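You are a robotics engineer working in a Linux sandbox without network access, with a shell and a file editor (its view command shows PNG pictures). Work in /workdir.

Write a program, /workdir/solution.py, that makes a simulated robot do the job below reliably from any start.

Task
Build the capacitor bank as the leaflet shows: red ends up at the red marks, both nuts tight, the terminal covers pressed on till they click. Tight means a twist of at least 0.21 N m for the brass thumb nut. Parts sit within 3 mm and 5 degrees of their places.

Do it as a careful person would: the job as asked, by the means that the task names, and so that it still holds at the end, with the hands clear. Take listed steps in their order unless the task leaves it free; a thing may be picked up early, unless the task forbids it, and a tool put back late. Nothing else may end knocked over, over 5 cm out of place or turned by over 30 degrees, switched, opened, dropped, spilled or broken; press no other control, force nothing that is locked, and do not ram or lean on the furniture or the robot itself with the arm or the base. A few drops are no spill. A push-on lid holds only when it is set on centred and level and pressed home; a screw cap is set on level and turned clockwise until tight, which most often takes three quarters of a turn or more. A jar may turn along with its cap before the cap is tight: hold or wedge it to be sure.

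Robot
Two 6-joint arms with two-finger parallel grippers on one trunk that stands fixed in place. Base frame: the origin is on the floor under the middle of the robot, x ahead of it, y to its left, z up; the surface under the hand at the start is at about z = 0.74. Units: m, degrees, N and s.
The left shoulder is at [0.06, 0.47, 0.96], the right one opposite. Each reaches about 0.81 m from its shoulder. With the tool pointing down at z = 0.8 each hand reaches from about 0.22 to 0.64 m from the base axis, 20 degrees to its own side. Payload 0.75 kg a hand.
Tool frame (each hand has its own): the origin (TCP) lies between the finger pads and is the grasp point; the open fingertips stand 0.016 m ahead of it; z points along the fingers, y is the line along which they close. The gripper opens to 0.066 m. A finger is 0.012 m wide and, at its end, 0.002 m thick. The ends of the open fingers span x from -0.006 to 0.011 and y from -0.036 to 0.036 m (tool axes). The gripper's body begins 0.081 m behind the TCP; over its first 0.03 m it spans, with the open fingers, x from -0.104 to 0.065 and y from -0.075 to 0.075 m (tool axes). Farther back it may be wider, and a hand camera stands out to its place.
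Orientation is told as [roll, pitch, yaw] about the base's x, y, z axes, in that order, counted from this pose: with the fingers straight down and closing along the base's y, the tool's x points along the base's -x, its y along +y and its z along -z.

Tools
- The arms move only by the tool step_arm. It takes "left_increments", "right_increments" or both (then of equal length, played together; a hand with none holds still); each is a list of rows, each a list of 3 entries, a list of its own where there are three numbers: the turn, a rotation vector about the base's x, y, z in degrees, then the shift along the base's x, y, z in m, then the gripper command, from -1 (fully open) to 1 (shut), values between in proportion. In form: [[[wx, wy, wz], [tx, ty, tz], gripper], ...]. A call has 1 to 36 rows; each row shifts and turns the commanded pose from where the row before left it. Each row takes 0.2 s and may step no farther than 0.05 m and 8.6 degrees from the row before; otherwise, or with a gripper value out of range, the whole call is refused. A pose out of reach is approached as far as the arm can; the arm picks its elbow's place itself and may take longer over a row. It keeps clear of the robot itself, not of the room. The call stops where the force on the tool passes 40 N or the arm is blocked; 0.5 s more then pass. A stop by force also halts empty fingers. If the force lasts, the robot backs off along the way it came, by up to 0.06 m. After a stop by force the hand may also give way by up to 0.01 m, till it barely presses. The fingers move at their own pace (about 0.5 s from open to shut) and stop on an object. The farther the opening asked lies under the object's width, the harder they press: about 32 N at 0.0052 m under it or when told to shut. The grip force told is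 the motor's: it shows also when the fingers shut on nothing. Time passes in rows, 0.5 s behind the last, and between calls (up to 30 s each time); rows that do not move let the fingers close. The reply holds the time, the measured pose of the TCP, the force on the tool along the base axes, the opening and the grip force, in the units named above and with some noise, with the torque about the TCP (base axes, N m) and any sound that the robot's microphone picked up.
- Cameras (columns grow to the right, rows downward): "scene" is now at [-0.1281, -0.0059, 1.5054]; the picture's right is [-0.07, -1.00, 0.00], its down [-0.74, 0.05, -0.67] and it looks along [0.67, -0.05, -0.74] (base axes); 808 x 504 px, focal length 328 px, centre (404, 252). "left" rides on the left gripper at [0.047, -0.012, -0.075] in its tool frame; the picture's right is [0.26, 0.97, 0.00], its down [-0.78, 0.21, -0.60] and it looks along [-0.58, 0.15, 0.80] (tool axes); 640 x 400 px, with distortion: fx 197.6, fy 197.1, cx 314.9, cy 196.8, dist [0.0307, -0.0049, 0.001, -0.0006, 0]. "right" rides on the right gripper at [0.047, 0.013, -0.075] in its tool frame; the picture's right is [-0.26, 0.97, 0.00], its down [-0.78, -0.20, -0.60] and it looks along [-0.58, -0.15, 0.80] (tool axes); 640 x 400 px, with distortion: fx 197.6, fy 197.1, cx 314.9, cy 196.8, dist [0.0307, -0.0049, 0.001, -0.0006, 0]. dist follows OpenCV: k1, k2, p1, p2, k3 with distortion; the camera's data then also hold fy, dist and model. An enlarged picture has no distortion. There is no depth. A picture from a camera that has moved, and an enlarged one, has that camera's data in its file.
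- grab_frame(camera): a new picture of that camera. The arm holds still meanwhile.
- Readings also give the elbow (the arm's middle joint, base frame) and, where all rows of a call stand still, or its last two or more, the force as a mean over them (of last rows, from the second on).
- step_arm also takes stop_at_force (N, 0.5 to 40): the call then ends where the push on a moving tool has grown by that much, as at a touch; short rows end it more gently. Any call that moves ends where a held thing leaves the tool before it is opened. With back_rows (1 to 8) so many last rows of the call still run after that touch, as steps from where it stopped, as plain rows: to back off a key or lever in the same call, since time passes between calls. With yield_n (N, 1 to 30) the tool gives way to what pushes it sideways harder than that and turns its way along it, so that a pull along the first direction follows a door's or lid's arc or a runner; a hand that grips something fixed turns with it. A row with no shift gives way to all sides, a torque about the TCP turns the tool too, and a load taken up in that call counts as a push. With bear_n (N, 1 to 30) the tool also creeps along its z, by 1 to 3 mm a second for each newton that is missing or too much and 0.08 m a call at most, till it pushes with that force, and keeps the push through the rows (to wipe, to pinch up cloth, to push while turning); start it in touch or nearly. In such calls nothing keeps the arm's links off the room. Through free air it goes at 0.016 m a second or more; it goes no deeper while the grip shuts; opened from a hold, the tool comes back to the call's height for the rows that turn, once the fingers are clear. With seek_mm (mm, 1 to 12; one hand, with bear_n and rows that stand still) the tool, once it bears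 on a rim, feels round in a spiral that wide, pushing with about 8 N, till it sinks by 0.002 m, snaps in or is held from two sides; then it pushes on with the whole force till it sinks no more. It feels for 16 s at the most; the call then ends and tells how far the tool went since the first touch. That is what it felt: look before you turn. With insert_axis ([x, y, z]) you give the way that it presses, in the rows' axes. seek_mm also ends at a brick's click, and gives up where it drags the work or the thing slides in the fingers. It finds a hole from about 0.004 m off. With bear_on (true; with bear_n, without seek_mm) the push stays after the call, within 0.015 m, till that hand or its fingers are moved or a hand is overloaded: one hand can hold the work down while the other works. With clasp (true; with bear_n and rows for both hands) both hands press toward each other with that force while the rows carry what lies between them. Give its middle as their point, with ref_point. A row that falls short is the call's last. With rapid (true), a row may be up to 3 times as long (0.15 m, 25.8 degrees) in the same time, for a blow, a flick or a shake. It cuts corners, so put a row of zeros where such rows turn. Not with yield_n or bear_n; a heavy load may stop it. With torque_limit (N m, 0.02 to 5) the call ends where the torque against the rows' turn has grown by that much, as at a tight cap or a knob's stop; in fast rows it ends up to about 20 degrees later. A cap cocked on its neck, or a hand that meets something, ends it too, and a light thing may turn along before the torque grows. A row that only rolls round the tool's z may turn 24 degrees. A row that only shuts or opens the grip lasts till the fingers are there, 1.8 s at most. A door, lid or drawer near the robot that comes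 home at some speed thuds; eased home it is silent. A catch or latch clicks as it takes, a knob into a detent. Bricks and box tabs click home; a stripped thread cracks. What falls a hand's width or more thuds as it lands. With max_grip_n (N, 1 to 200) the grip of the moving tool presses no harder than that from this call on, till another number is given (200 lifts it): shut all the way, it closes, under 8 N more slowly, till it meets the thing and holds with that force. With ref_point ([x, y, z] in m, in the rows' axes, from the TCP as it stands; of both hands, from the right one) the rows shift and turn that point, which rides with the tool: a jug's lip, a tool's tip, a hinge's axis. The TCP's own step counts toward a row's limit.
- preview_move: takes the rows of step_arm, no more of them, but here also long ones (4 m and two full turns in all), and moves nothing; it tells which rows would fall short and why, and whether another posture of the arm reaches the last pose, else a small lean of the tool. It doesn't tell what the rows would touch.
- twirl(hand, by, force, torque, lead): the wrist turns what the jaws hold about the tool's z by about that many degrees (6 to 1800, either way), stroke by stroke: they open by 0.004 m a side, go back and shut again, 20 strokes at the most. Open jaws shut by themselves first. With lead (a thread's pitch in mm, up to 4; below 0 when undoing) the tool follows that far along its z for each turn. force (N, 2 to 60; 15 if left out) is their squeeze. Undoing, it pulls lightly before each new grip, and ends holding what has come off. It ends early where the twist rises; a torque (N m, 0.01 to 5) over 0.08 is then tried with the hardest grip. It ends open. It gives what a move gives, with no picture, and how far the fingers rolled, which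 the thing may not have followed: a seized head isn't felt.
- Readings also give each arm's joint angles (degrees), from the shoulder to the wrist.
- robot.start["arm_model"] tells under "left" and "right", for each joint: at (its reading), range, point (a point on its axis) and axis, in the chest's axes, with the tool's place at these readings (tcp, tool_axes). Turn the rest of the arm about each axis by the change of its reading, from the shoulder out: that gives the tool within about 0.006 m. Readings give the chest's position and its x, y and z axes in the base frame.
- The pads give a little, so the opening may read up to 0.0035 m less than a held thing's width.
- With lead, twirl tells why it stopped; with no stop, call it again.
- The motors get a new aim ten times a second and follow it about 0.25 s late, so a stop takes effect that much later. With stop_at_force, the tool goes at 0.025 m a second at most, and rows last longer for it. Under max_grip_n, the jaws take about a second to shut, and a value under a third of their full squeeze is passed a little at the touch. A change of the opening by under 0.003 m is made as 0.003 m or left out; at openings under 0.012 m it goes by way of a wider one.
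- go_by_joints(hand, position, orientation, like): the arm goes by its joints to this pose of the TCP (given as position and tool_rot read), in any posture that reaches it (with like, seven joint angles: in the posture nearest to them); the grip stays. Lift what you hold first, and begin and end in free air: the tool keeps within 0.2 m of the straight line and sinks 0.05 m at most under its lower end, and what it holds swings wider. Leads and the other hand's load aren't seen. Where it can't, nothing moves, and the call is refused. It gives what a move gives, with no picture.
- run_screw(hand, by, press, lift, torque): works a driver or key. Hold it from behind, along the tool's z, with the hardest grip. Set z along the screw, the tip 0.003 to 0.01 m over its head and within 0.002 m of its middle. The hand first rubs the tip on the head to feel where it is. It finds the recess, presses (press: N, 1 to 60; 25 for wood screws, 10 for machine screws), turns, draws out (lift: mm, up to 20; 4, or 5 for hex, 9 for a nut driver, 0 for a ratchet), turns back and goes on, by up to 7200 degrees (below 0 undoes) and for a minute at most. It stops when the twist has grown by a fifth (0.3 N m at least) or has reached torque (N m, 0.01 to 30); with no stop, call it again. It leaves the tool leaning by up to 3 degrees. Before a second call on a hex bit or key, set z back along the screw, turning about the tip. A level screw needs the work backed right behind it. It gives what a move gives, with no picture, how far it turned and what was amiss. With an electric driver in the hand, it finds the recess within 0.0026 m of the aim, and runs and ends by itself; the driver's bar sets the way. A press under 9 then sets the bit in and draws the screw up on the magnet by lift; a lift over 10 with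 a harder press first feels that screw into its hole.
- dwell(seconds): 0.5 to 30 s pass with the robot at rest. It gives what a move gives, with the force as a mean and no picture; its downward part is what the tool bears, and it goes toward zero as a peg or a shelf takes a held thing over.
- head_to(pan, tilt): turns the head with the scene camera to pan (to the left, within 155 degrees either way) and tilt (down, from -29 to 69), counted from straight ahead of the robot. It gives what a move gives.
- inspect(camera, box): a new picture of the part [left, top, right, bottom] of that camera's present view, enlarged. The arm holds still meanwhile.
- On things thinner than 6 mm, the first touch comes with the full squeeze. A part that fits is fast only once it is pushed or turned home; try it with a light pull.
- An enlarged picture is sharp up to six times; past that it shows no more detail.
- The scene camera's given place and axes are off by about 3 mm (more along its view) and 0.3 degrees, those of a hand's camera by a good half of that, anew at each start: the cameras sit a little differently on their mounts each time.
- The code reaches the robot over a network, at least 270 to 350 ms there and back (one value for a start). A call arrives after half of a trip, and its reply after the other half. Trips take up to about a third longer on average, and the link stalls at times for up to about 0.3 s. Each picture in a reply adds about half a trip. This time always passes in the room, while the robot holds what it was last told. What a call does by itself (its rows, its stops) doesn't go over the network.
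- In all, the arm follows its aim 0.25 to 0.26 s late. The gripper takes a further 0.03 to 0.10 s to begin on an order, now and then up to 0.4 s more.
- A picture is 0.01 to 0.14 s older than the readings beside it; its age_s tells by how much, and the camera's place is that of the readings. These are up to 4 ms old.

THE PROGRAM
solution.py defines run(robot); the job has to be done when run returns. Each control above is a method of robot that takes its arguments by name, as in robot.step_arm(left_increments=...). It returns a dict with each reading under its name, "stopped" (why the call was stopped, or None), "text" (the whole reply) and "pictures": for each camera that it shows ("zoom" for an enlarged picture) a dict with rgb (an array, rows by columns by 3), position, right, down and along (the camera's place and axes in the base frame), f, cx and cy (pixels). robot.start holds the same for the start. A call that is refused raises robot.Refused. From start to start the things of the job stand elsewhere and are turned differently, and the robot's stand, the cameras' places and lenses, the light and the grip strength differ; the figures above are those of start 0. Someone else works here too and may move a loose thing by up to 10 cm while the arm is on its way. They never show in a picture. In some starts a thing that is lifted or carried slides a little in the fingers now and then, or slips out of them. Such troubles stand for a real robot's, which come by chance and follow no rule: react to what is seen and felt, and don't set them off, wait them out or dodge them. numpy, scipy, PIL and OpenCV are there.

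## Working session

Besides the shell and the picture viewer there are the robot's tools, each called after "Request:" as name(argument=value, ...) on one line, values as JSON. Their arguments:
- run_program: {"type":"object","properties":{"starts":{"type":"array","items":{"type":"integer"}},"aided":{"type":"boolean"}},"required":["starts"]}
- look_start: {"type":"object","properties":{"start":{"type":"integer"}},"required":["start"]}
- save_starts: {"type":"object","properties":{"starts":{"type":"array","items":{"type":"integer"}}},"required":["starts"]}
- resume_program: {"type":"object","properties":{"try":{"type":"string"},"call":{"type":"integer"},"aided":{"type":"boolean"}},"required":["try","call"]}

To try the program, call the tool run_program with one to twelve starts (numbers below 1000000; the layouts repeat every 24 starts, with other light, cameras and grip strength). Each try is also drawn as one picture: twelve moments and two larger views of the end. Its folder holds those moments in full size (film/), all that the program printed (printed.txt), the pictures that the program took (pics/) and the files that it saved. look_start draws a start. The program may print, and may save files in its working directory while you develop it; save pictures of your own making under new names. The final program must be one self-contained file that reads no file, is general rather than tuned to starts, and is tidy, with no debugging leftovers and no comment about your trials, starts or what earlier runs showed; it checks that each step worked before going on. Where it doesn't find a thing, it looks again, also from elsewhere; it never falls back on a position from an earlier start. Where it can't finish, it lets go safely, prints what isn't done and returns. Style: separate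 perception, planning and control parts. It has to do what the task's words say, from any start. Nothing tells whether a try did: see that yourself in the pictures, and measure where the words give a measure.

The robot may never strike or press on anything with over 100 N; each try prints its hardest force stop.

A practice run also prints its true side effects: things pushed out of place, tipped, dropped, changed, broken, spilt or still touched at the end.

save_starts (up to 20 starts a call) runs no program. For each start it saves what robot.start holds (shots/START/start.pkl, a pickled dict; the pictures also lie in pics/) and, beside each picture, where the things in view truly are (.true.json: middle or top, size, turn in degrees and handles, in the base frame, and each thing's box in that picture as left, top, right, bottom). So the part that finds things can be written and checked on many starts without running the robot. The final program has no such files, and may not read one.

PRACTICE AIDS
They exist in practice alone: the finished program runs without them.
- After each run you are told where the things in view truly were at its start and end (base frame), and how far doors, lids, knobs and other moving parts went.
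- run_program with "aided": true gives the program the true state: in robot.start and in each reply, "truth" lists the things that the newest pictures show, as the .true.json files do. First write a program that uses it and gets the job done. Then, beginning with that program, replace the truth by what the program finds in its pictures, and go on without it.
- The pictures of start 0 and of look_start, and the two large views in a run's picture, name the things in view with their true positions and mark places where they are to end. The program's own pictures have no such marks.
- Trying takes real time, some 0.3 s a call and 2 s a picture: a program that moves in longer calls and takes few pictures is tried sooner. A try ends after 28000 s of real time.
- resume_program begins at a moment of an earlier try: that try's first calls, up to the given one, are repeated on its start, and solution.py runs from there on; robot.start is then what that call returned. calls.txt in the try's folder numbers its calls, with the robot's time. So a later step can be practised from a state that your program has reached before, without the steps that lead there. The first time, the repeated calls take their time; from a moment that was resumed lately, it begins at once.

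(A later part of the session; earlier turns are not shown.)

```bash
cd /workdir/dev; cat src/40_arm.py src/45_room.py src/50_grips.py
```

```text
# ======================================================================================
# Planning: the arm's kinematics and how it truly stands
# ======================================================================================

def about(axis, a):
    c, s = np.cos(a), np.sin(a)
    i, j = (axis + 1) % 3, (axis + 2) % 3
    R = np.eye(3)
    R[i, i], R[i, j], R[j, i], R[j, j] = c, -s, s, c
    return R


class Chain:
    """The six joints of an arm: waist, shoulder, elbow, forearm roll, wrist pitch, wrist roll."""

    UPPER, BENT, FORE, HAND = np.hypot(0.0596, 0.3), np.arctan2(0.0596, 0.3), 0.3, 0.1998
    TOOL = about(1, np.pi / 2)
    LOW = np.array([-150, -95, 2, -168, 3, -168]) * DEG
    HIGH = np.array([150, 70, 170, 168, 124, 168]) * DEG

    def __init__(self, shoulder):
        self.shoulder = np.array(shoulder, float)

    def unfold(self, q):
        """The tool's pose, the elbow, the wrist and the joints' axes."""
        waist = about(2, q[0])
        elbow = self.shoulder + self.UPPER * (waist @ about(1, q[1] + self.BENT))[:, 2]
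        forearm = waist @ about(1, q[1] + q[2] - np.pi / 2)
        wrist = elbow + self.FORE * forearm[:, 0]
        pitched = forearm @ about(0, q[3]) @ about(1, q[4])
        T = pose(wrist + self.HAND * pitched[:, 0], pitched @ about(0, q[5]) @ self.TOOL)
        return T, elbow, wrist, np.array([Z, waist[:, 1], waist[:, 1], forearm[:, 0], pitched[:, 1], pitched[:, 0]])

    def pose(self, q):
        return self.unfold(q)[0]

    def rates(self, q):
        """The tool's twist for a unit turn of each joint, as columns."""
        T, elbow, wrist, axes = self.unfold(q)
        pivots = np.array([self.shoulder, self.shoulder, elbow, wrist, wrist, wrist])
        return np.vstack([np.cross(axes, T[:3, 3] - pivots).T, axes.T])

    def joints(self, T):
        """The joint angles for a pose; out of reach, those of the arm stretched toward it."""
        way = T[:3, 3] - self.HAND * T[:3, 2] - self.shoulder
        bend = np.arccos(np.clip((way @ way - self.UPPER ** 2 - self.FORE ** 2) / (2 * self.UPPER * self.FORE), -1, 1))
        tilt = np.arctan2(size(way[:2]), way[2]) \
            - np.arctan2(self.FORE * np.sin(bend), self.UPPER + self.FORE * np.cos(bend))
        waist = np.arctan2(way[1], way[0])
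        M = (about(2, waist) @ about(1, tilt + bend - np.pi / 2)).T @ T[:3, :3] @ self.TOOL.T
        return np.array([waist, tilt - self.BENT, bend + self.BENT, np.arctan2(M[1, 0], -M[2, 0]),
                         np.arccos(np.clip(M[0, 0], -1, 1)), np.arctan2(M[0, 1], M[0, 2])])

    def ease(self, q):
        """How far the joints are from their ends, from a straight elbow and from a straight wrist."""
        return min((q - self.LOW).min(), (self.HIGH - q).min(), q[2] - self.BENT - 12 * DEG, q[4] - 14 * DEG)


class Calibration:
    """What the pictures have taught about an arm: the errors of its joints, its camera's mount and its stand."""

    SPREAD = np.r_[np.array([1.0, 0.6, 0.7, 2.5, 1.8, 2.2]) * DEG, [1.7 * MM] * 3, [0.2 * DEG] * 3,
                   np.array([9, 7, 5]) * MM, [0.4 * DEG] * 3]
    DRIFT = np.r_[[0] * 3, [0.06 * DEG] * 3, [0] * 6, [0.4 * MM] * 3, [0] * 3]   # in 0.1 m of travel

    def __init__(self, chain, mount):
        self.chain, self.given_mount = chain, mount
        self.errors, self.doubt = np.zeros(18), np.diag(self.SPREAD ** 2)

    @property
    def stand(self):
        return shifted(turned(np.eye(4), turn(self.errors[15:]), self.chain.shoulder), self.errors[12:15])

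    @property
    def mount(self):
        return pose(self.errors[6:9], turn(self.errors[9:12])) @ self.given_mount

    def pose(self, q):
        """Where the tool truly is at these joint readings."""
        return self.stand @ self.chain.pose(q + self.errors[:6])

    def joints(self, T):
        return self.chain.joints(inverse(self.stand) @ T) - self.errors[:6]

    def rates(self, q):
        T, stand = self.pose(q), np.eye(6)
        stand[:3, 3:] = np.cross(np.eye(3), T[:3, 3] - self.chain.shoulder).T
        return np.hstack([self.chain.rates(q + self.errors[:6]), np.kron(np.eye(2), T[:3, :3]), stand])

    def slack(self, q):
        rates = self.rates(q)
        return np.linalg.cholesky(rates @ self.doubt @ rates.T + covariance(slack(0.4, 0.15)))

    def travel(self, distance):
        self.doubt += np.diag(self.DRIFT ** 2) * min(distance / 0.1, 1.5)

    def learn(self, q, camera, doubt):
        """Takes in a sighting: the camera's true pose at these readings, and the covariance of the tool's twist."""
        before = self.errors.copy()
        for _ in range(3):
            rates = self.rates(q)
            gain = self.doubt @ rates.T @ np.linalg.inv(rates @ self.doubt @ rates.T + doubt)
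            miss = twist_between(self.pose(q), camera @ inverse(self.mount))
            self.errors = before + gain @ (miss + rates @ (self.errors - before))
        self.doubt = self.doubt - gain @ rates @ self.doubt

    def learn_height(self, q, miss):
        """Takes in a touch: the tool stands higher by miss than was thought."""
        rate = self.rates(q)[2] - np.r_[[0] * 6, self.pose(q)[2, :3], [0] * 9]
        gain = self.doubt @ rate / (rate @ self.doubt @ rate + (0.25 * MM) ** 2)
        self.errors, self.doubt = self.errors + gain * miss, self.doubt - np.outer(gain, rate @ self.doubt)
# ======================================================================================
# Planning: keeping clear of things
# ======================================================================================

def hand_bodies(T, opening):
    return [Body(HAND, T)] + [Body(FINGERS[side], T @ pose(Y * side * opening / 2)) for side in FINGERS]


def arm_bodies(calibration, q, opening):
    """The hand, its fingers, the forearm and the upper arm."""
    _, elbow, wrist, _ = calibration.chain.unfold(q + calibration.errors[:6])
    ends = carry(calibration.stand, [wrist, elbow, calibration.chain.shoulder])
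    return hand_bodies(calibration.pose(q), opening) + [Body(LIMB, pose(a, swing(Z, b - a))) for a, b in zip(ends, ends[1:])]


class Room:
    """The things that a moving arm has to keep clear of."""

    FAR = 0.05

    def __init__(self, bodies, walls):
        self.cloud = np.vstack([np.zeros((0, 3))] + [carry(body.T, body.shape.probes) for body in bodies])
        self.walls = walls

    def clearance(self, movers, floor=TABLE):
        least = self.FAR
        for mover in movers:
            low, high = mover.shape.bounds
            local = carry(inverse(mover.T), self.cloud)
            local = local[((local > low - least) & (local < high + least)).all(1)]
            probes = carry(mover.T, mover.shape.probes)
            least = min(least, probes[:, 2].min() - floor, mover.shape.distance(local).min(initial=least),
                        *(wall.shape.distance(carry(inverse(wall.T), probes)).min() for wall in self.walls))
        return least


def plan_route(calibration, room, movers, start, goal):
    """Postures from start to goal that keep the bodies movers(q) clear. The lowest way that does, or None."""
    ends = [calibration.pose(q) for q in (start, goal)]
    tight = [room.clearance(movers(q), TABLE + 0.015) for q in (start, goal)]

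    def raised(T, lift):
        for pull in (0, 0.3, 0.6, 1.0):
            back = unit((calibration.chain.shoulder - T[:3, 3]) * (1, 1, 0))
            q = calibration.joints(shifted(T, lift * (Z + pull * back)))
            if calibration.chain.ease(q) > -6 * DEG:
                break
        return q

    def margin(way):
        least = 1.0
        for a, b in zip(way, way[1:]):
            for share in np.linspace(0, 1, int(np.abs(b - a).max() / 0.05) + 2)[1:]:
                q = a + share * (b - a)
                gone = [size(twist_between(calibration.pose(q), T) * np.repeat([1, 0.1], 3)) for T in ends]
                needed = min(0.022, *(gap - 0.004 + 0.25 * distance for gap, distance in zip(tight, gone)))
                least = min(least, room.clearance(movers(q), TABLE + 0.015) - needed)
                if least < best[0]:
                    return least
        return least

    best = -0.012, None
    for lifts in sorted(itertools.product((0, 0.03, 0.06, 0.1, 0.15, 0.21), repeat=2), key=sum):
        way = [start] + [raised(T, lift) for T, lift in zip(ends, lifts) if lift] + [goal]
        spare = margin(way)
        if spare > best[0]:
            best = spare, way[1:]
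        if spare >= 0:
            break
    return best[1]
# ======================================================================================
# Planning: the leaflet's steps, and how to hold each part
# ======================================================================================

class Place:
    """Where a part belongs in the holder's frame, and how deep it sinks in its guides to get there."""

    def __init__(self, name, kind, y, z, depth, R=np.eye(3)):
        self.name, self.kind, self.T, self.depth = name, kind, pose((0, y * MM, z * MM), R), depth * MM
        self.part = None


def leaflet():
    return ([Place(f"bottom link {k + 1}", "link", SLOTS[2 * k] - 26, 2.5, 4.5) for k in range(3)]
            + [Place(f"cell {k + 1}", "cell", y, 45, 8, UPSIDE_DOWN if k % 2 else np.eye(3)) for k, y in enumerate(SLOTS)]
            + [Place("spacer", "spacer", 0, 67, 54)]
            + [Place(f"top link {k + 1}", "link", SLOTS[2 * k + 1] - 26, 87.5, 4) for k in range(2)]
            + [Place(kind, kind, SLOTS[k], 85, 4) for kind, k in (("red terminal", 0), ("white terminal", 5))]
            + [Place("clamp bar", "bar", 0, 95, 28)]
            + [Place(f"nut {k + 1}", "nut", y, 100, 18) for k, y in enumerate(POSTS[::-1])]
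            + [Place(kind, kind, SLOTS[k], 102.5, 16) for kind, k in (("red cover", 0), ("black cover", 5))])


TIP = 16.3 * MM   # from the tool's origin to the fingertips
WIDEST = 66 * MM
PLATES = ("link", "spacer", "bar")
# By a kind's last word, in millimetres: the width gripped, the height of the pinch, the lowest height of a fingertip.
PINCH = {"link": (23.8, 0, -1.8), "spacer": (58, 0, -7), "bar": (34, 0, -10), "terminal": (17.7, 11, 6.3),
         "nut": (27.1, 8.4, 3), "cover": (20, 13, 6), "cell": (45.8, 26, 12)}


def width_of(kind):
    return PINCH[kind.split()[-1]][0] * MM


def tool_pose(p, forward, closing):
    forward = unit(forward)
    closing = unit(closing - np.dot(closing, forward) * forward)
    return pose(p, np.array([np.cross(closing, forward), closing, forward]).T)


def spins(kind):
    """The turns about its own axis that leave a part as it is."""
    return [pose(R=about(2, a * DEG)) for a in range(0, 360, 180 if kind in PLATES else 15)]


def guides(part):
    """The points of a part that meet its guides first."""
    low, high = part.shape.bounds
    ends = {"link": 0.03, "spacer": 0.184, "bar": 0.184}.get(part.kind, 0)
    return carry(part.T, [(0, y, (low if part.axis[2] > 0 else high)[2]) for y in {-ends, ends}])


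def grips_from_above(kind):
    """Tool poses in an upright part's frame, each with a cost. The hand may lean along the pads, or across on a bar."""
    width, height, lowest = np.array(PINCH[kind.split()[-1]]) * MM
    for lean, tilt in itertools.product(np.arange(-35, 36, 5) * DEG, np.array([-20, -15, -10, 0, 10, 15, 20] if kind == "bar" else [0]) * DEG):
        T = pose(Z * height, about(1, tilt) @ about(0, lean)) @ tool_pose((0, 0, 0), -Z, X)
        corner = abs(T[2, 0]) * 6 * MM + abs(T[2, 1]) * width / 2
        reach = (height - lowest - corner) / -T[2, 2] if kind != "cell" else height - lowest
        yield (lean / (22 * DEG)) ** 2 + (tilt / (15 * DEG)) ** 2, T @ pose(Z * (reach - TIP))


def grips_on_lying(cell, top):
    """Tool poses on a lying cell that leave its end top (1 red, -1 white, 0 either) free, each with a cost."""
    across = unit(np.cross(cell.axis, Z))
    for lean, tilt, side in itertools.product(np.arange(-50, 51, 10) * DEG, np.arange(-28, 29, 7) * DEG, (1, -1)):
        R = turn(cell.axis * tilt) @ turn(across * lean)
        T = tool_pose(cell.p - top * 10 * MM * cell.axis, R @ -Z, R @ across * side)
        toward_free_end = -top * T[:3, 2] @ cell.axis
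        if toward_free_end < 0.2:
            yield (lean / (35 * DEG)) ** 2 + (tilt / (16 * DEG)) ** 2 + 6 * max(toward_free_end, 0), T @ pose(Z * (6 * MM - TIP))


def strain(arm, T):
    """How awkward a pose is for an arm: infinite out of reach."""
    q = arm.calibration.joints(T)
    if arm.chain.ease(q) < 0:
        return np.inf
    q = q / DEG
    return (max(62 - q[2], 0) / 20) ** 2 + (max(35 - q[4], q[4] - 108, 0) / 15) ** 2 + (q[3] / 120) ** 2 + (q[5] / 150) ** 4


def crowding(arm, room, T, opening, floor=TABLE + 0.015):
    """How close to other things a hand comes at a pose: infinite if it touches."""
    hand, *fingers, forearm, _ = arm_bodies(arm.calibration, arm.calibration.joints(T), opening)
    gaps = room.clearance([hand, forearm], floor), room.clearance(fingers, 0)
    if gaps[0] < 0.001 or gaps[1] < -0.0015:
        return np.inf
    return (max(0.016 - gaps[0], 0) / 0.008) ** 2 + (max(0.005 - gaps[1], 0) / 0.004) ** 2


def cheapest(options, surcharge):
    """Of (cost, option) pairs, that with the least cost + surcharge(option). The cost is infinite if none will do."""
    best = np.inf, None
    for cost, option in sorted(options, key=lambda pair: pair[0]):
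        if cost >= best[0]:
            break
        total = cost + surcharge(option)
        if total < best[0]:
            best = total, option
    return best


def best_stance(arm, room, options, opening, rise):
    """Of (cost, tool pose) pairs, the best to come down on from rise above."""
    options = [(cost + (strain(arm, T) + strain(arm, shifted(T, Z * rise))) / 2, T) for cost, T in options]
    return cheapest(options, lambda T: max(crowding(arm, room, shifted(T, Z * gap), opening) for gap in (0.004, rise / 2)))


def stances(kind, T, grip):
    """The tool poses that hold a part at pose T with one grip."""
    return [(0, T @ spin @ grip) for spin in spins(kind)]


def upright(T):
    """The same body's frame with its z upward."""
    return T if T[2, 2] > 0 else T @ pose(R=UPSIDE_DOWN)


def plan_carry(arm, room, part, goal, rise):
    """The cost of taking an upright part to a goal with one hand, and the tool's pose to pick it up."""
    width, picks = width_of(part.kind), {}

    def both_ends(option):
        number, grip = option
        cost, picks[number] = best_stance(arm, room, stances(part.kind, upright(part.T), grip), width + 0.014, 0.045)
        if goal is None or cost == np.inf:
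            return cost
        return cost + 1.5 * best_stance(arm, room, stances(part.kind, goal, grip), width + 0.006, rise)[0]

    cost, option = cheapest([(cost, (k, grip)) for k, (cost, grip) in enumerate(grips_from_above(part.kind))], both_ends)
    return cost, picks[option[0]] if option else None


def plan_handover(giver, taker, room, top, grip):
    """Tool poses for two hands to pass a cell in the air: the taker gets the end top with a grip from above."""
    to_end = pose(R=np.eye(3) if top > 0 else UPSIDE_DOWN)
    aside, options = np.sign(taker.chain.shoulder[1]), []
    for x, y, z, heading, rise in itertools.product((0.31, 0.37), (-0.08, -0.02, 0.04), (0.85, 0.88, 0.92, 0.97),
                                                    (90, 125), (0, 25, 50)):
        frame = pose((x, y, z), about(2, aside * heading * DEG) @ about(1, (90 - rise) * DEG))
        sides = [sorted(((strain(arm, T), T) for _, T in stances("cell", frame, held)[::2]), key=lambda pair: pair[0])[:4]
                 for arm, held in ((giver, to_end @ inverse(giver.hold)), (taker, grip))]
        options += [(a + b + (z - 0.85) / 0.04, (give, take)) for (a, give), (b, take) in itertools.product(*sides)]

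    def clash(poses):
        give, take = poses
        cost = crowding(giver, room, give, WIDEST, TABLE + 0.03)
        if cost < np.inf:
            cost += crowding(taker, room, take, WIDEST, TABLE + 0.03)
        if cost < np.inf:
            gap = Room(hand_bodies(give, WIDEST), []).clearance(hand_bodies(take, WIDEST), 0)
            cost += (max(0.025 - gap, 0) / 0.008) ** 2 if gap > 0.008 else np.inf
        return cost

    return cheapest(options, clash)
```

```bash
cd /workdir/dev; cat src/60_control.py src/70_job.py src/75_work.py
```

```text
# ======================================================================================
# Control: moving the arms and taking pictures
# ======================================================================================

class Trouble(Exception):
    """A step didn't work out."""


def camera_pose(picture):
    axes = np.array([picture["right"], picture["down"], picture["along"]]).T
    return pose(picture["position"], Rotation.from_matrix(axes).as_matrix())


def read_pose(reply, side):
    tilt = Rotation.from_euler("xyz", reply[side + "_tool_rot"], degrees=True).as_matrix()
    return pose(reply[side + "_position"], tilt @ np.diag([-1.0, 1, -1]))


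def grip_command(opening):
    return float(np.clip((0.0325 - opening) / 0.0335, -1, 1))


class Arm:
    """One arm. Its soft joints sag and stick, so each command leads its joint by an amount that is learnt on the way."""

    def __init__(self, rig, side):
        start = rig.robot.start
        self.rig, self.side = rig, side
        self.chain = Chain(np.array(start["chest position"]) + (0.06, 0.47 if side == "left" else -0.47, 0))
        self.calibration = Calibration(self.chain, inverse(read_pose(start, side)) @ camera_pose(start["pictures"][side]))
        self.q, self.grip = self.chain.joints(read_pose(start, side)), -1.0
        self.load, self.hold = None, None   # the body in the hand and its pose in the tool's frame
        self.trim = np.zeros((2, 6))        # what the leads lack, going backward and forward
        self.take(start)
        self.recall_command()

    @property
    def T(self):
        return self.calibration.pose(self.q)

    def take(self, reply):
        self.opening, self.force = reply[self.side + "_grip_width"], np.array(reply[self.side + "_force"])
        self.torque = np.array(reply[self.side + "_ft_torque"])
        self.stands_at(read_pose(reply, self.side))

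    def stands_at(self, read):
        self.calibration.travel(size(twist_between(self.chain.pose(self.q), read) * np.repeat([1, 0.2], 3)))
        self.q = self.chain.joints(read)
        if self.load:
            self.load.T = self.T @ self.hold

    def bodies(self, q=None, opening=None):
        """The arm's own bodies and what it holds, at a posture."""
        q = self.q if q is None else q
        load = [Body(self.load.shape, self.calibration.pose(q) @ self.hold)] if self.load else []
        return load + arm_bodies(self.calibration, q, self.opening if opening is None else opening)

    def lead(self, q, heading):
        """The command less the joint angle, for joints that go forward (1), backward (-1) or rest (0)."""
        _, elbow, wrist, _ = self.chain.unfold(q)
        reach, forearm = (size((wrist - joint)[:2]) for joint in (self.chain.shoulder, elbow))
        sag, play = np.array([[0, -3.1 * reach, -1.5 * forearm, 0, 0, 0], [0.08, 2.3 * reach, 1.4 * forearm, 0, 0, 0]]) * DEG
        return sag + play * heading + self.trim.mean(0) + np.diff(self.trim, axis=0)[0] * heading / 2

    def recall_command(self):
        """Reckons the present command from the friction that shows in the force reading. For a hand in free air."""
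        _, elbow, wrist, axes = self.chain.unfold(self.q)
        torques = [axis @ np.cross(wrist - joint, self.force) for axis, joint in zip(axes, [self.chain.shoulder] * 2 + [elbow])]
        self.command = self.chain.pose(self.q + self.lead(self.q, 0) + np.r_[(0, 0.2, 0) - np.multiply(torques, (0.23, 0.33, 0.15)), 0, 0, 0] * DEG)

    def row(self, T):
        """The row that takes the command to a pose, rounded as the robot rounds it."""
        step = twist_between(self.command, T)
        shift, spin = step[:3].round(4), (step[3:] / DEG).round(2)
        self.command = nudged(self.command, np.r_[shift, spin * DEG])
        return [spin.tolist(), shift.tolist(), self.grip]

    def between(self, start, goal, pace):
        """Joint commands from one to another, at most pace metres apart."""
        twists = np.array([self.chain.rates(q) @ (goal - start) for q in np.linspace(start, goal, 9)])
        count = int(max(np.linalg.norm(twists[:, :3], axis=1).max() / pace, np.abs(goal - start).max() / 0.2,
                        np.linalg.norm(twists[:, 3:], axis=1).max() / min(pace * 6, 0.135))) + 1
        return list(np.linspace(start, goal, count + 1)[1:])

    def send(self, poses, **options):
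        for first in range(0, len(poses), 36):
            reply = self.rig.call("step_arm", **{self.side + "_increments": [self.row(T) for T in poses[first:first + 36]]}, **options)
            if reply["stopped"]:
                self.command = self.chain.pose(self.q)
                break
        return reply

    def follow(self, postures, pace=0.03, free=True, **options):
        """Moves through postures. In free air it learns from how far it falls short."""
        path, last = [self.chain.joints(self.command)], self.q
        for q in postures:
            heading = np.clip((q - last) / (0.06 * DEG), -1, 1)
            taken_up = last + self.lead(last, heading)
            if np.abs(taken_up - path[-1]).max() > 0.6 * DEG and free:
                path += self.between(path[-1], taken_up, 0.04)
            path += self.between(path[-1], q + self.lead(q, heading), pace)
            last = q
        if np.abs(path[-1] - path[-2]).max() > 1.2 * DEG:
            path[-1:] = [path[-2] + share * (path[-1] - path[-2]) for share in (0.55, 0.85, 1, 1)]
        reply = self.send([self.chain.pose(q) for q in path[1:]], **options)
        if free and not reply["stopped"]:
            shares = np.clip([-heading, heading], 0, 1)
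            shares[:, 3:] = 1
            self.trim = np.clip(self.trim + 0.55 * shares * np.clip(last - self.q, -0.6 * DEG, 0.6 * DEG), -1.5 * DEG, 1.5 * DEG)
        return reply

    def line(self, goal):
        """Postures along the straight way to a pose."""
        way = twist_between(self.T, goal)
        count = int(max(size(way[:3]) / 0.02, size(way[3:]) / 0.2)) + 1
        return [self.calibration.joints(nudged(self.T, way * k / count)) for k in range(1, count + 1)]

    def glide(self, goal, pace=0.01, **options):
        return self.follow(self.line(goal), pace, **options)

    def steer(self, goal, points=None, **options):
        """A short, exact move. Where a big joint would hardly turn, it rests, and the wrist places the points instead."""
        step = self.calibration.joints(goal) - self.q
        resting = np.r_[(step[:3] > np.array([-0.1, -0.4, -0.25]) * DEG) & (step[:3] < np.array([0.1, 0.05, 0.25]) * DEG), [False] * 3]
        rates = self.chain.rates(self.q)
        arms = (carry(self.T, [Z * TIP]) if points is None else points) - self.T[:3, 3]
        effect = np.vstack([(rates[:3] + np.cross(rates[3:].T, way).T) * [[1], [1], [0.35]] for way in arms] + [rates[3:] * 0.015])
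        step[~resting] = np.linalg.lstsq(effect[:, ~resting], effect @ step, rcond=None)[0]
        step[resting] = 0
        return self.follow([self.q + step], 0.008 if size(goal[:3, 3] - self.T[:3, 3]) > 0.008 else 0.003, **options)

    def set_grip(self, grip, **options):
        self.grip = grip
        return self.send([self.command] * 3, **options)


class Rig:
    """The robot: its two arms and its cameras."""

    def __init__(self, robot):
        self.robot = robot
        self.arms = {side: Arm(self, side) for side in ("left", "right")}
        self.left, self.right = self.arms.values()
        self.wide = dict(robot.start["pictures"])   # the last whole picture of each camera
        self.white = {}
        self.scene_error = np.eye(4)

    def call(self, name, **arguments):
        reply = getattr(self.robot, name)(**arguments)
        if "left_position" in reply:
            for arm in self.arms.values():
                arm.take(reply)
        return reply

    def as_view(self, camera, picture):
        arm, white = self.arms.get(camera), self.white.get(camera, (1, 1, 1))
        if arm is None:
            view = View(picture, self.scene_error @ camera_pose(picture), np.eye(4), white)
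        else:
            view = View(picture, arm.T, arm.calibration.mount, white)
        for other in self.arms.values():
            own = arm_bodies(other.calibration, other.q, other.opening)
            view.screens += own[1:3] if other is arm else own
        return view

    def picture(self, camera, box=None):
        if box is None:
            picture = self.wide[camera] = self.call("grab_frame", camera=camera)["pictures"][camera]
        else:
            picture = self.call("inspect", camera=camera, box=[int(edge) for edge in box])["pictures"]["zoom"]
        if camera in self.arms:
            self.arms[camera].stands_at(camera_pose(picture) @ inverse(self.arms[camera].calibration.given_mount))
        return picture

    def view(self, camera):
        picture = self.picture(camera)
        if camera not in self.white:
            self.white[camera] = white_of(self.as_view(camera, picture))
        return self.as_view(camera, picture)

    def extent(self, camera, points):
        """The corners of the box round some points in a camera's picture, and that picture's size."""
        frame = np.array(self.wide[camera]["rgb"].shape[1::-1])
        pixels = self.as_view(camera, self.wide[camera]).project(points)
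        pixels = pixels[pixels[:, 0] > -1e4].clip(0, frame)
        return (pixels.min(0), pixels.max(0), frame) if len(pixels) else (0 * frame, frame, frame)

    def close_up(self, camera, bodies, margin=0.008):
        """An enlarged view of some bodies."""
        points = np.vstack([carry(body.T, body.shape.probes[::5]) for body in bodies])
        low, high, frame = self.extent(camera, np.vstack([points + margin * way for way in (X, -X, Y, -Y)]))
        span = (frame * np.clip(((high - low) / frame).max(), 1 / 6, 0.95)).astype(int)
        corner = ((low + high - span) / 2).clip(0, frame - span).astype(int)
        return self.as_view(camera, self.picture(camera, [*corner, *(corner + span)]))

    def panorama(self, area):
        """The scene camera's view of an area of the table, enlarged four times."""
        self.view("scene")
        corners = [(x, y, z) for x, y in itertools.product(*area.T) for z in (TABLE, TABLE + 0.08)]
        low, high, frame = self.extent("scene", np.array(corners))
        span, tiles = frame // 4, {}
        for corner in itertools.product(*(range(int(a), int(b), c) for a, b, c in zip(low, high, span))):
            corner = np.minimum(corner, frame - span)
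            tiles[(*corner, *(corner + span))] = self.picture("scene", [*corner, *(corner + span)])
        return self.as_view("scene", stitch(self.wide["scene"], tiles))
# ======================================================================================
# Control: the bench as the robot knows it
# ======================================================================================

class Bench:
    """The robot and what it has seen of the table."""

    def __init__(self, robot):
        self.rig = Rig(robot)
        self.holder, self.loose, self.seated = None, [], []
        self.walls = [Body(DECK, np.eye(4))]

    @property
    def bodies(self):
        return [self.holder] + self.seated + self.loose if self.holder else []

    def room(self, arm, without=()):
        other = self.rig.left if arm is self.rig.right else self.rig.right
        return Room([b for b in self.bodies if b not in without] + other.bodies(), self.walls)

    def travel(self, arm, goal, opening=None, without=()):
        """Takes an arm to a pose through free air."""
        widest = max(arm.opening, opening or 0)
        route = plan_route(arm.calibration, self.room(arm, without), lambda q: arm.bodies(q, widest)[:-1], arm.q,
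                           arm.calibration.joints(goal))
        if route is None:
            raise Trouble(f"no free way for the {arm.side} arm")
        if opening is not None:
            arm.grip = grip_command(opening)
        reply = arm.follow(route, pace=0.03 if arm.load else 0.04)
        note("travel", arm.side, len(route), tw(twist_between(goal, arm.T)), "q", arm.q / DEG)  #DEV
        if reply["stopped"]:
            raise Trouble(f"the {arm.side} arm was stopped: {reply['stopped']}")

    def park(self, arm):
        aside = np.sign(arm.chain.shoulder[1])
        self.travel(arm, tool_pose((0.24, 0.55 * aside - 0.05, 1.08), -Z, Y))

    def survey(self):
        """Finds all the parts, and with them the scene camera's true pose."""
        view = self.rig.panorama(BENCH)
        given, finder = view.T, Finder(view)
        self.holder, = finder.find("holder", 1, [])
        self.holder.T[2, 3] = rest_poses("holder")[0][2, 3]
        level = lying_slack(self.holder, 8, 2, 0.05, 0.01)
        self.holder.T = turned(self.holder.T, swing(self.holder.axis, Z), self.holder.p)
        refine([view], [self.holder], {view: slack(4, 0.35), self.holder: level})
        self.walls.append(Body(LEAFLET, pose(self.holder.p)))
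        for kind in list(COUNTS)[1:]:
            self.loose += finder.find(kind, COUNTS[kind], self.bodies + self.walls)
        free = {body: lying_slack(body, 5, 3, 0.4, 0.2) for body in self.loose}
        heights = {body: min((T[2, 3] - body.p[2] for T in rest_poses(body.kind)), key=abs) for body in self.loose}
        priors = {body: shifted(body.T, Z * height) for body, height in heights.items()}
        (trace,), _ = refine([view], self.bodies, {view: slack(4, 0.35), self.holder: level, **free}, self.walls,
                             priors={view: given, **priors})
        self.rig.scene_error = view.T @ inverse(given)
        overlay(trace, "survey")  #DEV

    def take_bearings(self, arm):
        """Learns from a look at the holder where the hand truly is. Tells whether that worked."""
        view, landmarks = self.rig.view(arm.side), [self.holder] + self.seated
        others = self.loose + [a.load for a in self.rig.arms.values() if a.load]
        before = view.T
        search(view, landmarks, view, arm.calibration.slack(arm.q), others)
        (trace,), spreads = refine([view], landmarks, {view: 3 * arm.calibration.slack(arm.q)}, others)
        share, in_sight = trace.support()
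        note("bearings", arm.side, f"{share:.2f} {in_sight:.0f}", tw(twist_between(before, view.T)), "sd", tw(np.sqrt(np.diag(spreads[view]))))  #DEV
        overlay(trace, "bearings")  #DEV
        if share < 0.6 or in_sight < 25:
            return False
        arm.calibration.learn(arm.q, view.camera, 2 * spreads[view] + covariance(slack(0.1, 0.03)))
        arm.stands_at(arm.chain.pose(arm.q))
        return True

    def calibrate(self, arm):
        """Looks at the holder from several sides, with the hand rolled, to learn the arm's errors."""
        aside = np.sign(arm.chain.shoulder[1])
        for x, y, roll, lean in [(-60, 200, 0, 25), (-20, 190, -80, 20), (-100, 130, 60, 25), (-20, 150, 130, 25),
                                 (-130, 220, -140, 5), (-40, 240, 20, 0)]:
            p = self.holder.p + np.array([x, aside * y - (70 if aside < 0 else -30) * aside, 190]) * MM
            out = unit((p - arm.chain.shoulder) * (1, 1, 0))
            forward = turn(np.cross(out, Z) * lean * DEG) @ -Z
            goal = tool_pose(p, forward, turn(Z * aside * -roll * DEG) @ np.cross(Z, out))
            if arm.chain.ease(arm.calibration.joints(goal)) > 0:
                self.travel(arm, goal)
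                self.take_bearings(arm)
        note("errors", arm.calibration.errors / arm.calibration.SPREAD, np.sqrt(np.diag(arm.calibration.doubt)) / arm.calibration.SPREAD)  #DEV
# ======================================================================================
# Control: picking up, passing on and putting in
# ======================================================================================

def misfit(part, seat):
    """How a part lies off a pose: the shift, and the angle that its symmetry doesn't explain."""
    tilt = angle(part.axis, seat[:3, 2])
    if part.kind in PLATES:
        tilt = max(min(tilt, np.pi - tilt), np.arcsin(min(size(np.cross(part.T[:3, 1], seat[:3, 1])), 1)))
    return part.p - seat[:3, 3], tilt


class Worker(Bench):
    """The robot's skills with single parts."""

    def others(self, *but):
        return [b for b in self.bodies + [a.load for a in self.rig.arms.values() if a.load] if b not in but]

    def sight(self, arm, part, basis):
        """Finds a part, near where it is believed to be, with a hand's camera. Tells whether it is there."""
        view, before = self.rig.close_up(arm.side, [part], 0.015), part.T
        trace, spread = locate(view, [part], part, basis, self.others(part))
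        share, in_sight = trace.support()
        note("sight", part.kind, f"{share:.2f} {in_sight:.0f}", tw(twist_between(before, part.T)), "sd", tw(np.sqrt(np.diag(spread))))  #DEV
        overlay(trace, "sight")  #DEV
        if share < 0.5 or in_sight < 10:
            part.T = before
            return False
        return True

    def check_hold(self, arm):
        """Measures how the load sits in the fingers."""
        if abs(arm.opening - width_of(arm.load.kind)) > 5 * MM:
            raise Trouble(f"the {arm.load.kind} isn't in the hand")
        if not self.sight(arm, arm.load, slack(np.array([2.5, 0.6, 2.5]), np.array([0.6, 3, 0.6]), arm.T[:3, :3])):
            raise Trouble(f"the {arm.load.kind} doesn't show in the hand")
        arm.hold = inverse(arm.T) @ arm.load.T

    def feel_floor(self, arm):
        """Touches the holder's floor lightly, to learn how far ahead of the camera the fingertips are."""
        goal = tool_pose(carry(self.holder.T, (0, -0.104, TIP)), -Z, -X)
        self.travel(arm, shifted(goal, Z * 0.03), 0.012)
        self.take_bearings(arm)
        for gap in (0.012, 0.005):
            arm.steer(shifted(goal, Z * gap))
        for _ in range(8):
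            before = arm.T[2, 3]
            arm.steer(shifted(goal, Z * (before - goal[2, 3] - 0.003)), free=False)
            if before - arm.T[2, 3] < 0.4 * MM and before - goal[2, 3] < 0.004:
                break
        self.take_bearings(arm)
        note("floor", (goal[2, 3] - arm.T[2, 3]) * 1e3, arm.calibration.errors[6:9] * 1e3)  #DEV
        arm.calibration.learn_height(arm.q, goal[2, 3] - arm.T[2, 3])
        note("floor", (goal[2, 3] - arm.T[2, 3]) * 1e3, arm.calibration.errors[6:9] * 1e3)  #DEV
        arm.glide(shifted(goal, Z * 0.03))

    def grasp(self, arm, part):
        arm.set_grip(1.0)
        note("grasp", part.kind, arm.opening * 1e3, arm.force)  #DEV
        if abs(arm.opening - width_of(part.kind)) > 5 * MM:
            raise Trouble(f"the fingers missed the {part.kind}")
        arm.load, arm.hold = part, inverse(arm.T) @ part.T

    def pick(self, arm, part, tool):
        """Comes down on a part, grips it and lifts it."""
        grip, opening = inverse(part.T) @ tool, min(width_of(part.kind) + 0.014, WIDEST)
        self.travel(arm, shifted(tool, Z * 0.045), opening)
        self.take_bearings(arm)
        for gaps, doubt in (((0.018,), 4), ((0.007, 0.002, 0), 1.5)):
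            if not self.sight(arm, part, lying_slack(part, doubt, doubt, 0.15, 0.2)):
                raise Trouble(f"the {part.kind} isn't where it was")
            for gap in gaps:
                arm.steer(shifted(part.T @ grip, Z * gap))
                note("  down", gap, tw(twist_between(shifted(part.T @ grip, Z * gap), arm.T)))  #DEV
        for _ in range(3):
            miss = arm.T[:3, 3] - (part.T @ grip)[:3, 3]
            if size(miss[:2]) < 1.2 * MM and abs(miss[2]) < 0.7 * MM:
                break
            arm.steer(part.T @ grip)
            note("  again", tw(twist_between(part.T @ grip, arm.T)))  #DEV
        self.grasp(arm, part)
        self.loose.remove(part)
        arm.glide(shifted(arm.T, Z * 0.035))
        self.check_hold(arm)

    def bring(self, arm, goal, **options):
        """Steers the load to a pose. Tells how far its guides then are from their places, seen from above."""
        arm.steer(goal @ inverse(arm.hold), guides(arm.load), **options)
        return guides(arm.load) - carry(goal @ inverse(arm.load.T), guides(arm.load))

    def line_up(self, arm, seat, gap):
        """Brings the load right over its seat."""
        for _ in range(8):
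            miss = self.bring(arm, shifted(seat, Z * gap))
            note("  line", gap, (miss * 1e3).round(1).ravel(), tw(twist_between(seat, arm.load.T))[3:])  #DEV
            if np.abs(miss[:, :2]).max() < 0.5 * MM and miss[:, 2].min() < 1.2 * MM:
                break

    def lower(self, arm, seat):
        """Lets the load down into its seat. Where it stands on a rim, it is slid round under a light push."""
        push, stuck = np.zeros(3), 0
        while stuck < 24:
            height, around = arm.load.p[2] - seat[2, 3], 2.4 * stuck
            search = 0.4 * MM * np.sqrt(max(stuck - 3, 0)) * np.array([np.cos(around), np.sin(around), 0])
            miss = self.bring(arm, shifted(seat, search + push + Z * max(height - 0.003, -0.003)), free=False).mean(0) + push
            sunk = height - (arm.load.p[2] - seat[2, 3])
            note("  lower", stuck, (push[:2] * 1e3).round(1), tw(twist_between(seat, arm.load.T)), arm.force)  #DEV
            if sunk < 0.6 * MM and height - sunk < 1.5 * MM or height < -0.002:
                return True
            stuck += sunk < 0.6 * MM
            push = np.clip(0.85 * push - 0.6 * miss * (1, 1, 0), -0.003, 0.003)
        return False

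    def put(self, arm, place):
        part, goal = arm.load, self.holder.T @ place.T
        width = width_of(part.kind)
        _, tool = best_stance(arm, self.room(arm), stances(part.kind, goal, inverse(arm.hold)), width + 0.006, place.depth + 0.02)
        if tool is None:
            raise Trouble(f"no way to put in the {place.name}")
        seat = tool @ arm.hold
        self.travel(arm, shifted(tool, Z * (place.depth + 0.025)))
        for gap in (0.012, 0.005):
            self.take_bearings(arm)
            self.check_hold(arm)
            miss = self.bring(arm, shifted(seat, Z * (place.depth + gap)))
            note("  bring", gap, (miss * 1e3).round(1).ravel())  #DEV
        self.line_up(arm, seat, place.depth + 0.0015)
        self.lower(arm, seat)
        self.take_bearings(arm)
        self.check_hold(arm)
        note("held at", tw(twist_between(seat, part.T)))  #DEV
        arm.follow([arm.q], free=False)
        arm.load, place.part = None, part
        arm.set_grip(grip_command(width + 0.007))
        note("released", arm.opening * 1e3, tw(twist_between(tool, arm.T)))  #DEV
        arm.glide(shifted(arm.T, Z * 0.035))
        self.take_bearings(arm)
        self.sight(arm, part, slack(1.5, 1.5))
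        note("seated at", tw(twist_between(seat, part.T)), "trim", arm.trim.ravel() / DEG)  #DEV
        part.T = goal
        self.seated.append(part)
```

```bash
cd /workdir/dev; cat t_plan.py lib.py mock.py nt sh.py; ls ../runs | tail -20; ls ../shots | head -30
```

```text
exec(open('/workdir/dev/lib.py').read())
def note(*a): pass
class R0:
    def __init__(s,st): s.start=pickle.load(open(f'/workdir/shots/{st}/start.pkl','rb'))
HP={4:(.421,-.08),6:(.421,-.08),15:(.421,-.08),5:(.421,-.13),13:(.421,-.13),11:(.471,-.18)}
K={'capacitor cell':'cell','link bar':'link','cell spacer':'spacer','clamp bar':'bar','red terminal':'red terminal','white terminal':'white terminal','red terminal cover':'red cover'}
def world(st):
    B=Bench(R0(st)); B.holder=Body(SHAPES['holder'],pose((*HP.get(st,(.471,-.13)),.754)),'holder'); B.walls.append(Body(LEAFLET,pose(B.holder.p)))
    for x in truth(st):
        k=K[x['name']]; p=np.array(x['centre']); R=about(2,x['yaw']*DEG)
        if k=='cell': R=R@about(1,x['tilt']*DEG)
        elif k in PLATES: R=R@about(2,np.pi/2)
        else: p[2]=TABLE
        if not any(size(b.p-p)<.005 for b in B.loose): B.loose.append(Body(SHAPES[k],pose(p,R),k))
    for arm in B.rig.arms.values():
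        a=np.sign(arm.chain.shoulder[1]); arm.q=arm.chain.joints(tool_pose((0.24,0.55*a-0.05,1.08),-Z,Y))
    return B
def d(arm,T):
    if T is None: return 'NONE'
    q=arm.calibration.joints(T)/DEG
    return f"lean{angle(T[:3,2],-Z)/DEG:.0f} tilt{np.arcsin(abs(T[2,1]))/DEG:.0f} q{q[2:].round().astype(int).tolist()}"
if __name__=='__main__':
  for st in map(int,sys.argv[1:]):
    B=world(st); L,R=B.rig.left,B.rig.right; print('start',st)
    for pl in leaflet():
        t0=time.time(); goal=B.holder.T@pl.T; parts=[b for b in B.loose if b.kind==pl.kind]
        if not parts: continue
        if pl.kind!='cell':
            part=parts[0]; room=B.room(R,[part]); c,T=plan_carry(R,room,part,goal,pl.depth+0.02)
            c2,T2=best_stance(R,room,stances(pl.kind,goal,inverse(upright(part.T))@T),width_of(pl.kind)+.006,pl.depth+.02) if T is not None else (0,None)
            print(f' {pl.name:14s} {c:.1f} {d(R,T)} -> {c2:.1f} {d(R,T2)} {time.time()-t0:.1f}s')
        else:
            top=round(goal[2,2]); opts=[]
            for part in parts:
                room=B.room(L,[part])
                if abs(part.axis[2])>.7:
                    if part.axis[2]*top<0: opts.append((*plan_carry(L,room,part,None,0),part,0))
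                elif top<0:
                    c,T=best_stance(L,room,grips_on_lying(part,top),WIDEST,.045)
                    if T is None: c,T=best_stance(L,room,grips_on_lying(part,0),WIDEST,.045); c+=100
                    opts.append((c,T,part,0))
            c,T,part,_=min(opts,key=lambda o:o[0])
            if T is None or c>100: print(f' {pl.name} RELAY {c:.1f} {part.p} {d(L,T)}')
            else:
                L.hold=inverse(T)@part.T; room=Room([b for b in B.bodies if b is not part],B.walls)
                cg,grip=cheapest(grips_from_above('cell'),lambda g:1.5*best_stance(R,room,stances('cell',upright(goal),g),.052,.03)[0])
                ch,h=plan_handover(L,R,room,top,grip)
                print(f' {pl.name} {c:.1f} {d(L,T)} | place {cg:.1f} {angle(grip[:3,2],-Z)/DEG:.0f} | hand {ch:.1f}',(h[1][:3,3]*1e3).round() if h else None,d(L,h[0]) if h else '',d(R,h[1]) if h else '',f'{time.time()-t0:.1f}s')
        B.loose.remove(part); part.T=goal; B.seated.append(part)
# loads the current sources plus offline tools
import glob,pickle,json,sys,time
sys.path.insert(0,'/workdir/dev')
for _f in sorted(glob.glob('/workdir/dev/src/*.py')): exec(compile(open(_f).read(),_f,'exec'))
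exec(open('/workdir/dev/tools.py').read())
def load(run):
    L=[]; f=open(f'/workdir/runs/{run}/log.pkl','rb')
    while True:
        try: n,k,r=pickle.load(f)
        except Exception: break
        L.append((n,k,r))
    return L
def pic(r,c=None):
    p=r['pictures']; p=dict(p[c] if c else next(iter(p.values())))
    if p['rgb'].ndim<3: p['rgb']=cv2.imdecode(p['rgb'],1)
    return p
def tw(t): return np.round(np.r_[t[:3]*1e3,t[3:]/DEG],1)
import pickle, sys, os, runpy, numpy as np
from scipy.spatial.transform import Rotation as Rot
class Mock:
    class Refused(Exception): pass
    def __init__(s,st):
        s.start=pickle.load(open(f'/workdir/shots/{st}/start.pkl','rb')); s.r={k:v for k,v in s.start.items() if k!='pictures'}; s.r['stopped']=None
    def step_arm(s,**k):
        for h in('left','right'):
            rows=k.get(h+'_increments')
            if rows is None: continue
            assert 1<=len(rows)<=36
            for w,t,g in rows:
                assert np.linalg.norm(w)<=8.6 and np.linalg.norm(t)<=0.05 and -1<=g<=1,(w,t,g)
                s.r[h+'_position']=list(np.array(s.r[h+'_position'])+t)
                s.r[h+'_tool_rot']=list((Rot.from_rotvec(w,degrees=True)*Rot.from_euler('xyz',s.r[h+'_tool_rot'],degrees=True)).as_euler('xyz',degrees=True))
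                s.r[h+'_grip_width']=0.033-0.033*g
        return dict(s.r,text='')
    def dwell(s,**k): return dict(s.r,text='')
    twirl=head_to=dwell
    def T(s,r,h):
        T=np.eye(4); T[:3,3]=r[h+'_position']; T[:3,:3]=Rot.from_euler('xyz',r[h+'_tool_rot'],degrees=True).as_matrix()@np.diag([-1.,1,-1]); return T
    def pic(s,c):
        p=dict(s.start['pictures'][c])
        if c=='scene': return dict(WIDE)
        M=s.T(s.r,c)@np.linalg.inv(s.T(s.start,c)); p['position']=M[:3,:3]@p['position']+M[:3,3]
        for k in('right','down','along'): p[k]=M[:3,:3]@p[k]
        return p
    def grab_frame(s,camera): return dict(pictures={camera:s.pic(camera)},text='',stopped=None)
    def inspect(s,camera,box):
        p=s.pic(camera); h,w=p['rgb'].shape[:2]; l,t,r,b=box; assert 0<=l<r<=w and 0<=t<b<=h,box
        k=w/(r-l); src,o,z=(MOS,ORG,4) if camera=='scene' else (p['rgb'],(0,0),1)
        rgb=cv2.warpAffine(src,np.array([[k/z,0,(o[0]-l)*k],[0,k/z,(o[1]-t)*k]]),(w,h))
        p.update(rgb=rgb,f=p['f']*k,cx=(p['cx']-l)*k,cy=(p['cy']-t)*k); p.pop('dist',0); p.pop('fy',0)
        return dict(pictures={'zoom':p},text='',stopped=None)
import cv2
ST=int(sys.argv[1]) if len(sys.argv)>1 else 1
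G={}; exec(open('/workdir/dev/lib.py').read(),G); L=G['load'](f'009_start{ST}'); WIDE=[G['pic'](r) for n,k,r in L if n=='grab_frame'][0]
tiles={tuple(k['box']):G['pic'](r) for n,k,r in L[:14] if n=='inspect'}; MOS=G['stitch'](WIDE,tiles)['rgb'].clip(0,255).astype(np.uint8); ORG=np.array(list(tiles))[:,:2].min(0)
os.makedirs('/tmp/mock',exist_ok=True); os.chdir('/tmp/mock')
runpy.run_path('/workdir/solution.py')['run'](Mock(ST))
#!/bin/bash
# nt RUN [from-pattern] : compact notes
sed -n "/${2:-=====}/,\$p" /workdir/runs/$1/notes.txt | sed 's/  */ /g; s/\[ /[/g; s/ \]/]/g; s/-0\.\([] ]\)/0\1/g; s/\.\([] ]\)/\1/g; s/ sd \[.*//' | cut -c1-170
import sys,cv2,glob,numpy as np
# sh.py out cols width files...
out,cols,w=sys.argv[1],int(sys.argv[2]),int(sys.argv[3]); ims=[]
for f in sys.argv[4:]:
    for g in sorted(glob.glob(f if f.startswith('/') else '/workdir/runs/'+f)):
        im=cv2.resize(cv2.imread(g),(w,w*5//8),interpolation=cv2.INTER_AREA); cv2.putText(im,g.split('/')[-2][4:]+' '+g.split('/')[-1][:-4],(4,14),0,0.45,(0,255,255),1,cv2.LINE_AA); ims.append(im)
while len(ims)%cols: ims.append(ims[0]*0)
cv2.imwrite(out,np.vstack([np.hstack(ims[i:i+cols]) for i in range(0,len(ims),cols)]))
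006_start0
006_start1
006_start2
008_start11
008_start4
008_start6
009_start1
009_start10
009_start11
009_start13
009_start2
009_start7
010_start1
010_start4
011_start1
011_start4
012_start4
013_start4
014_start1
014_start4
0
1
10
11
12
13
14
15
16
17
18
19
2
3
4
5
6
7
8
9
```

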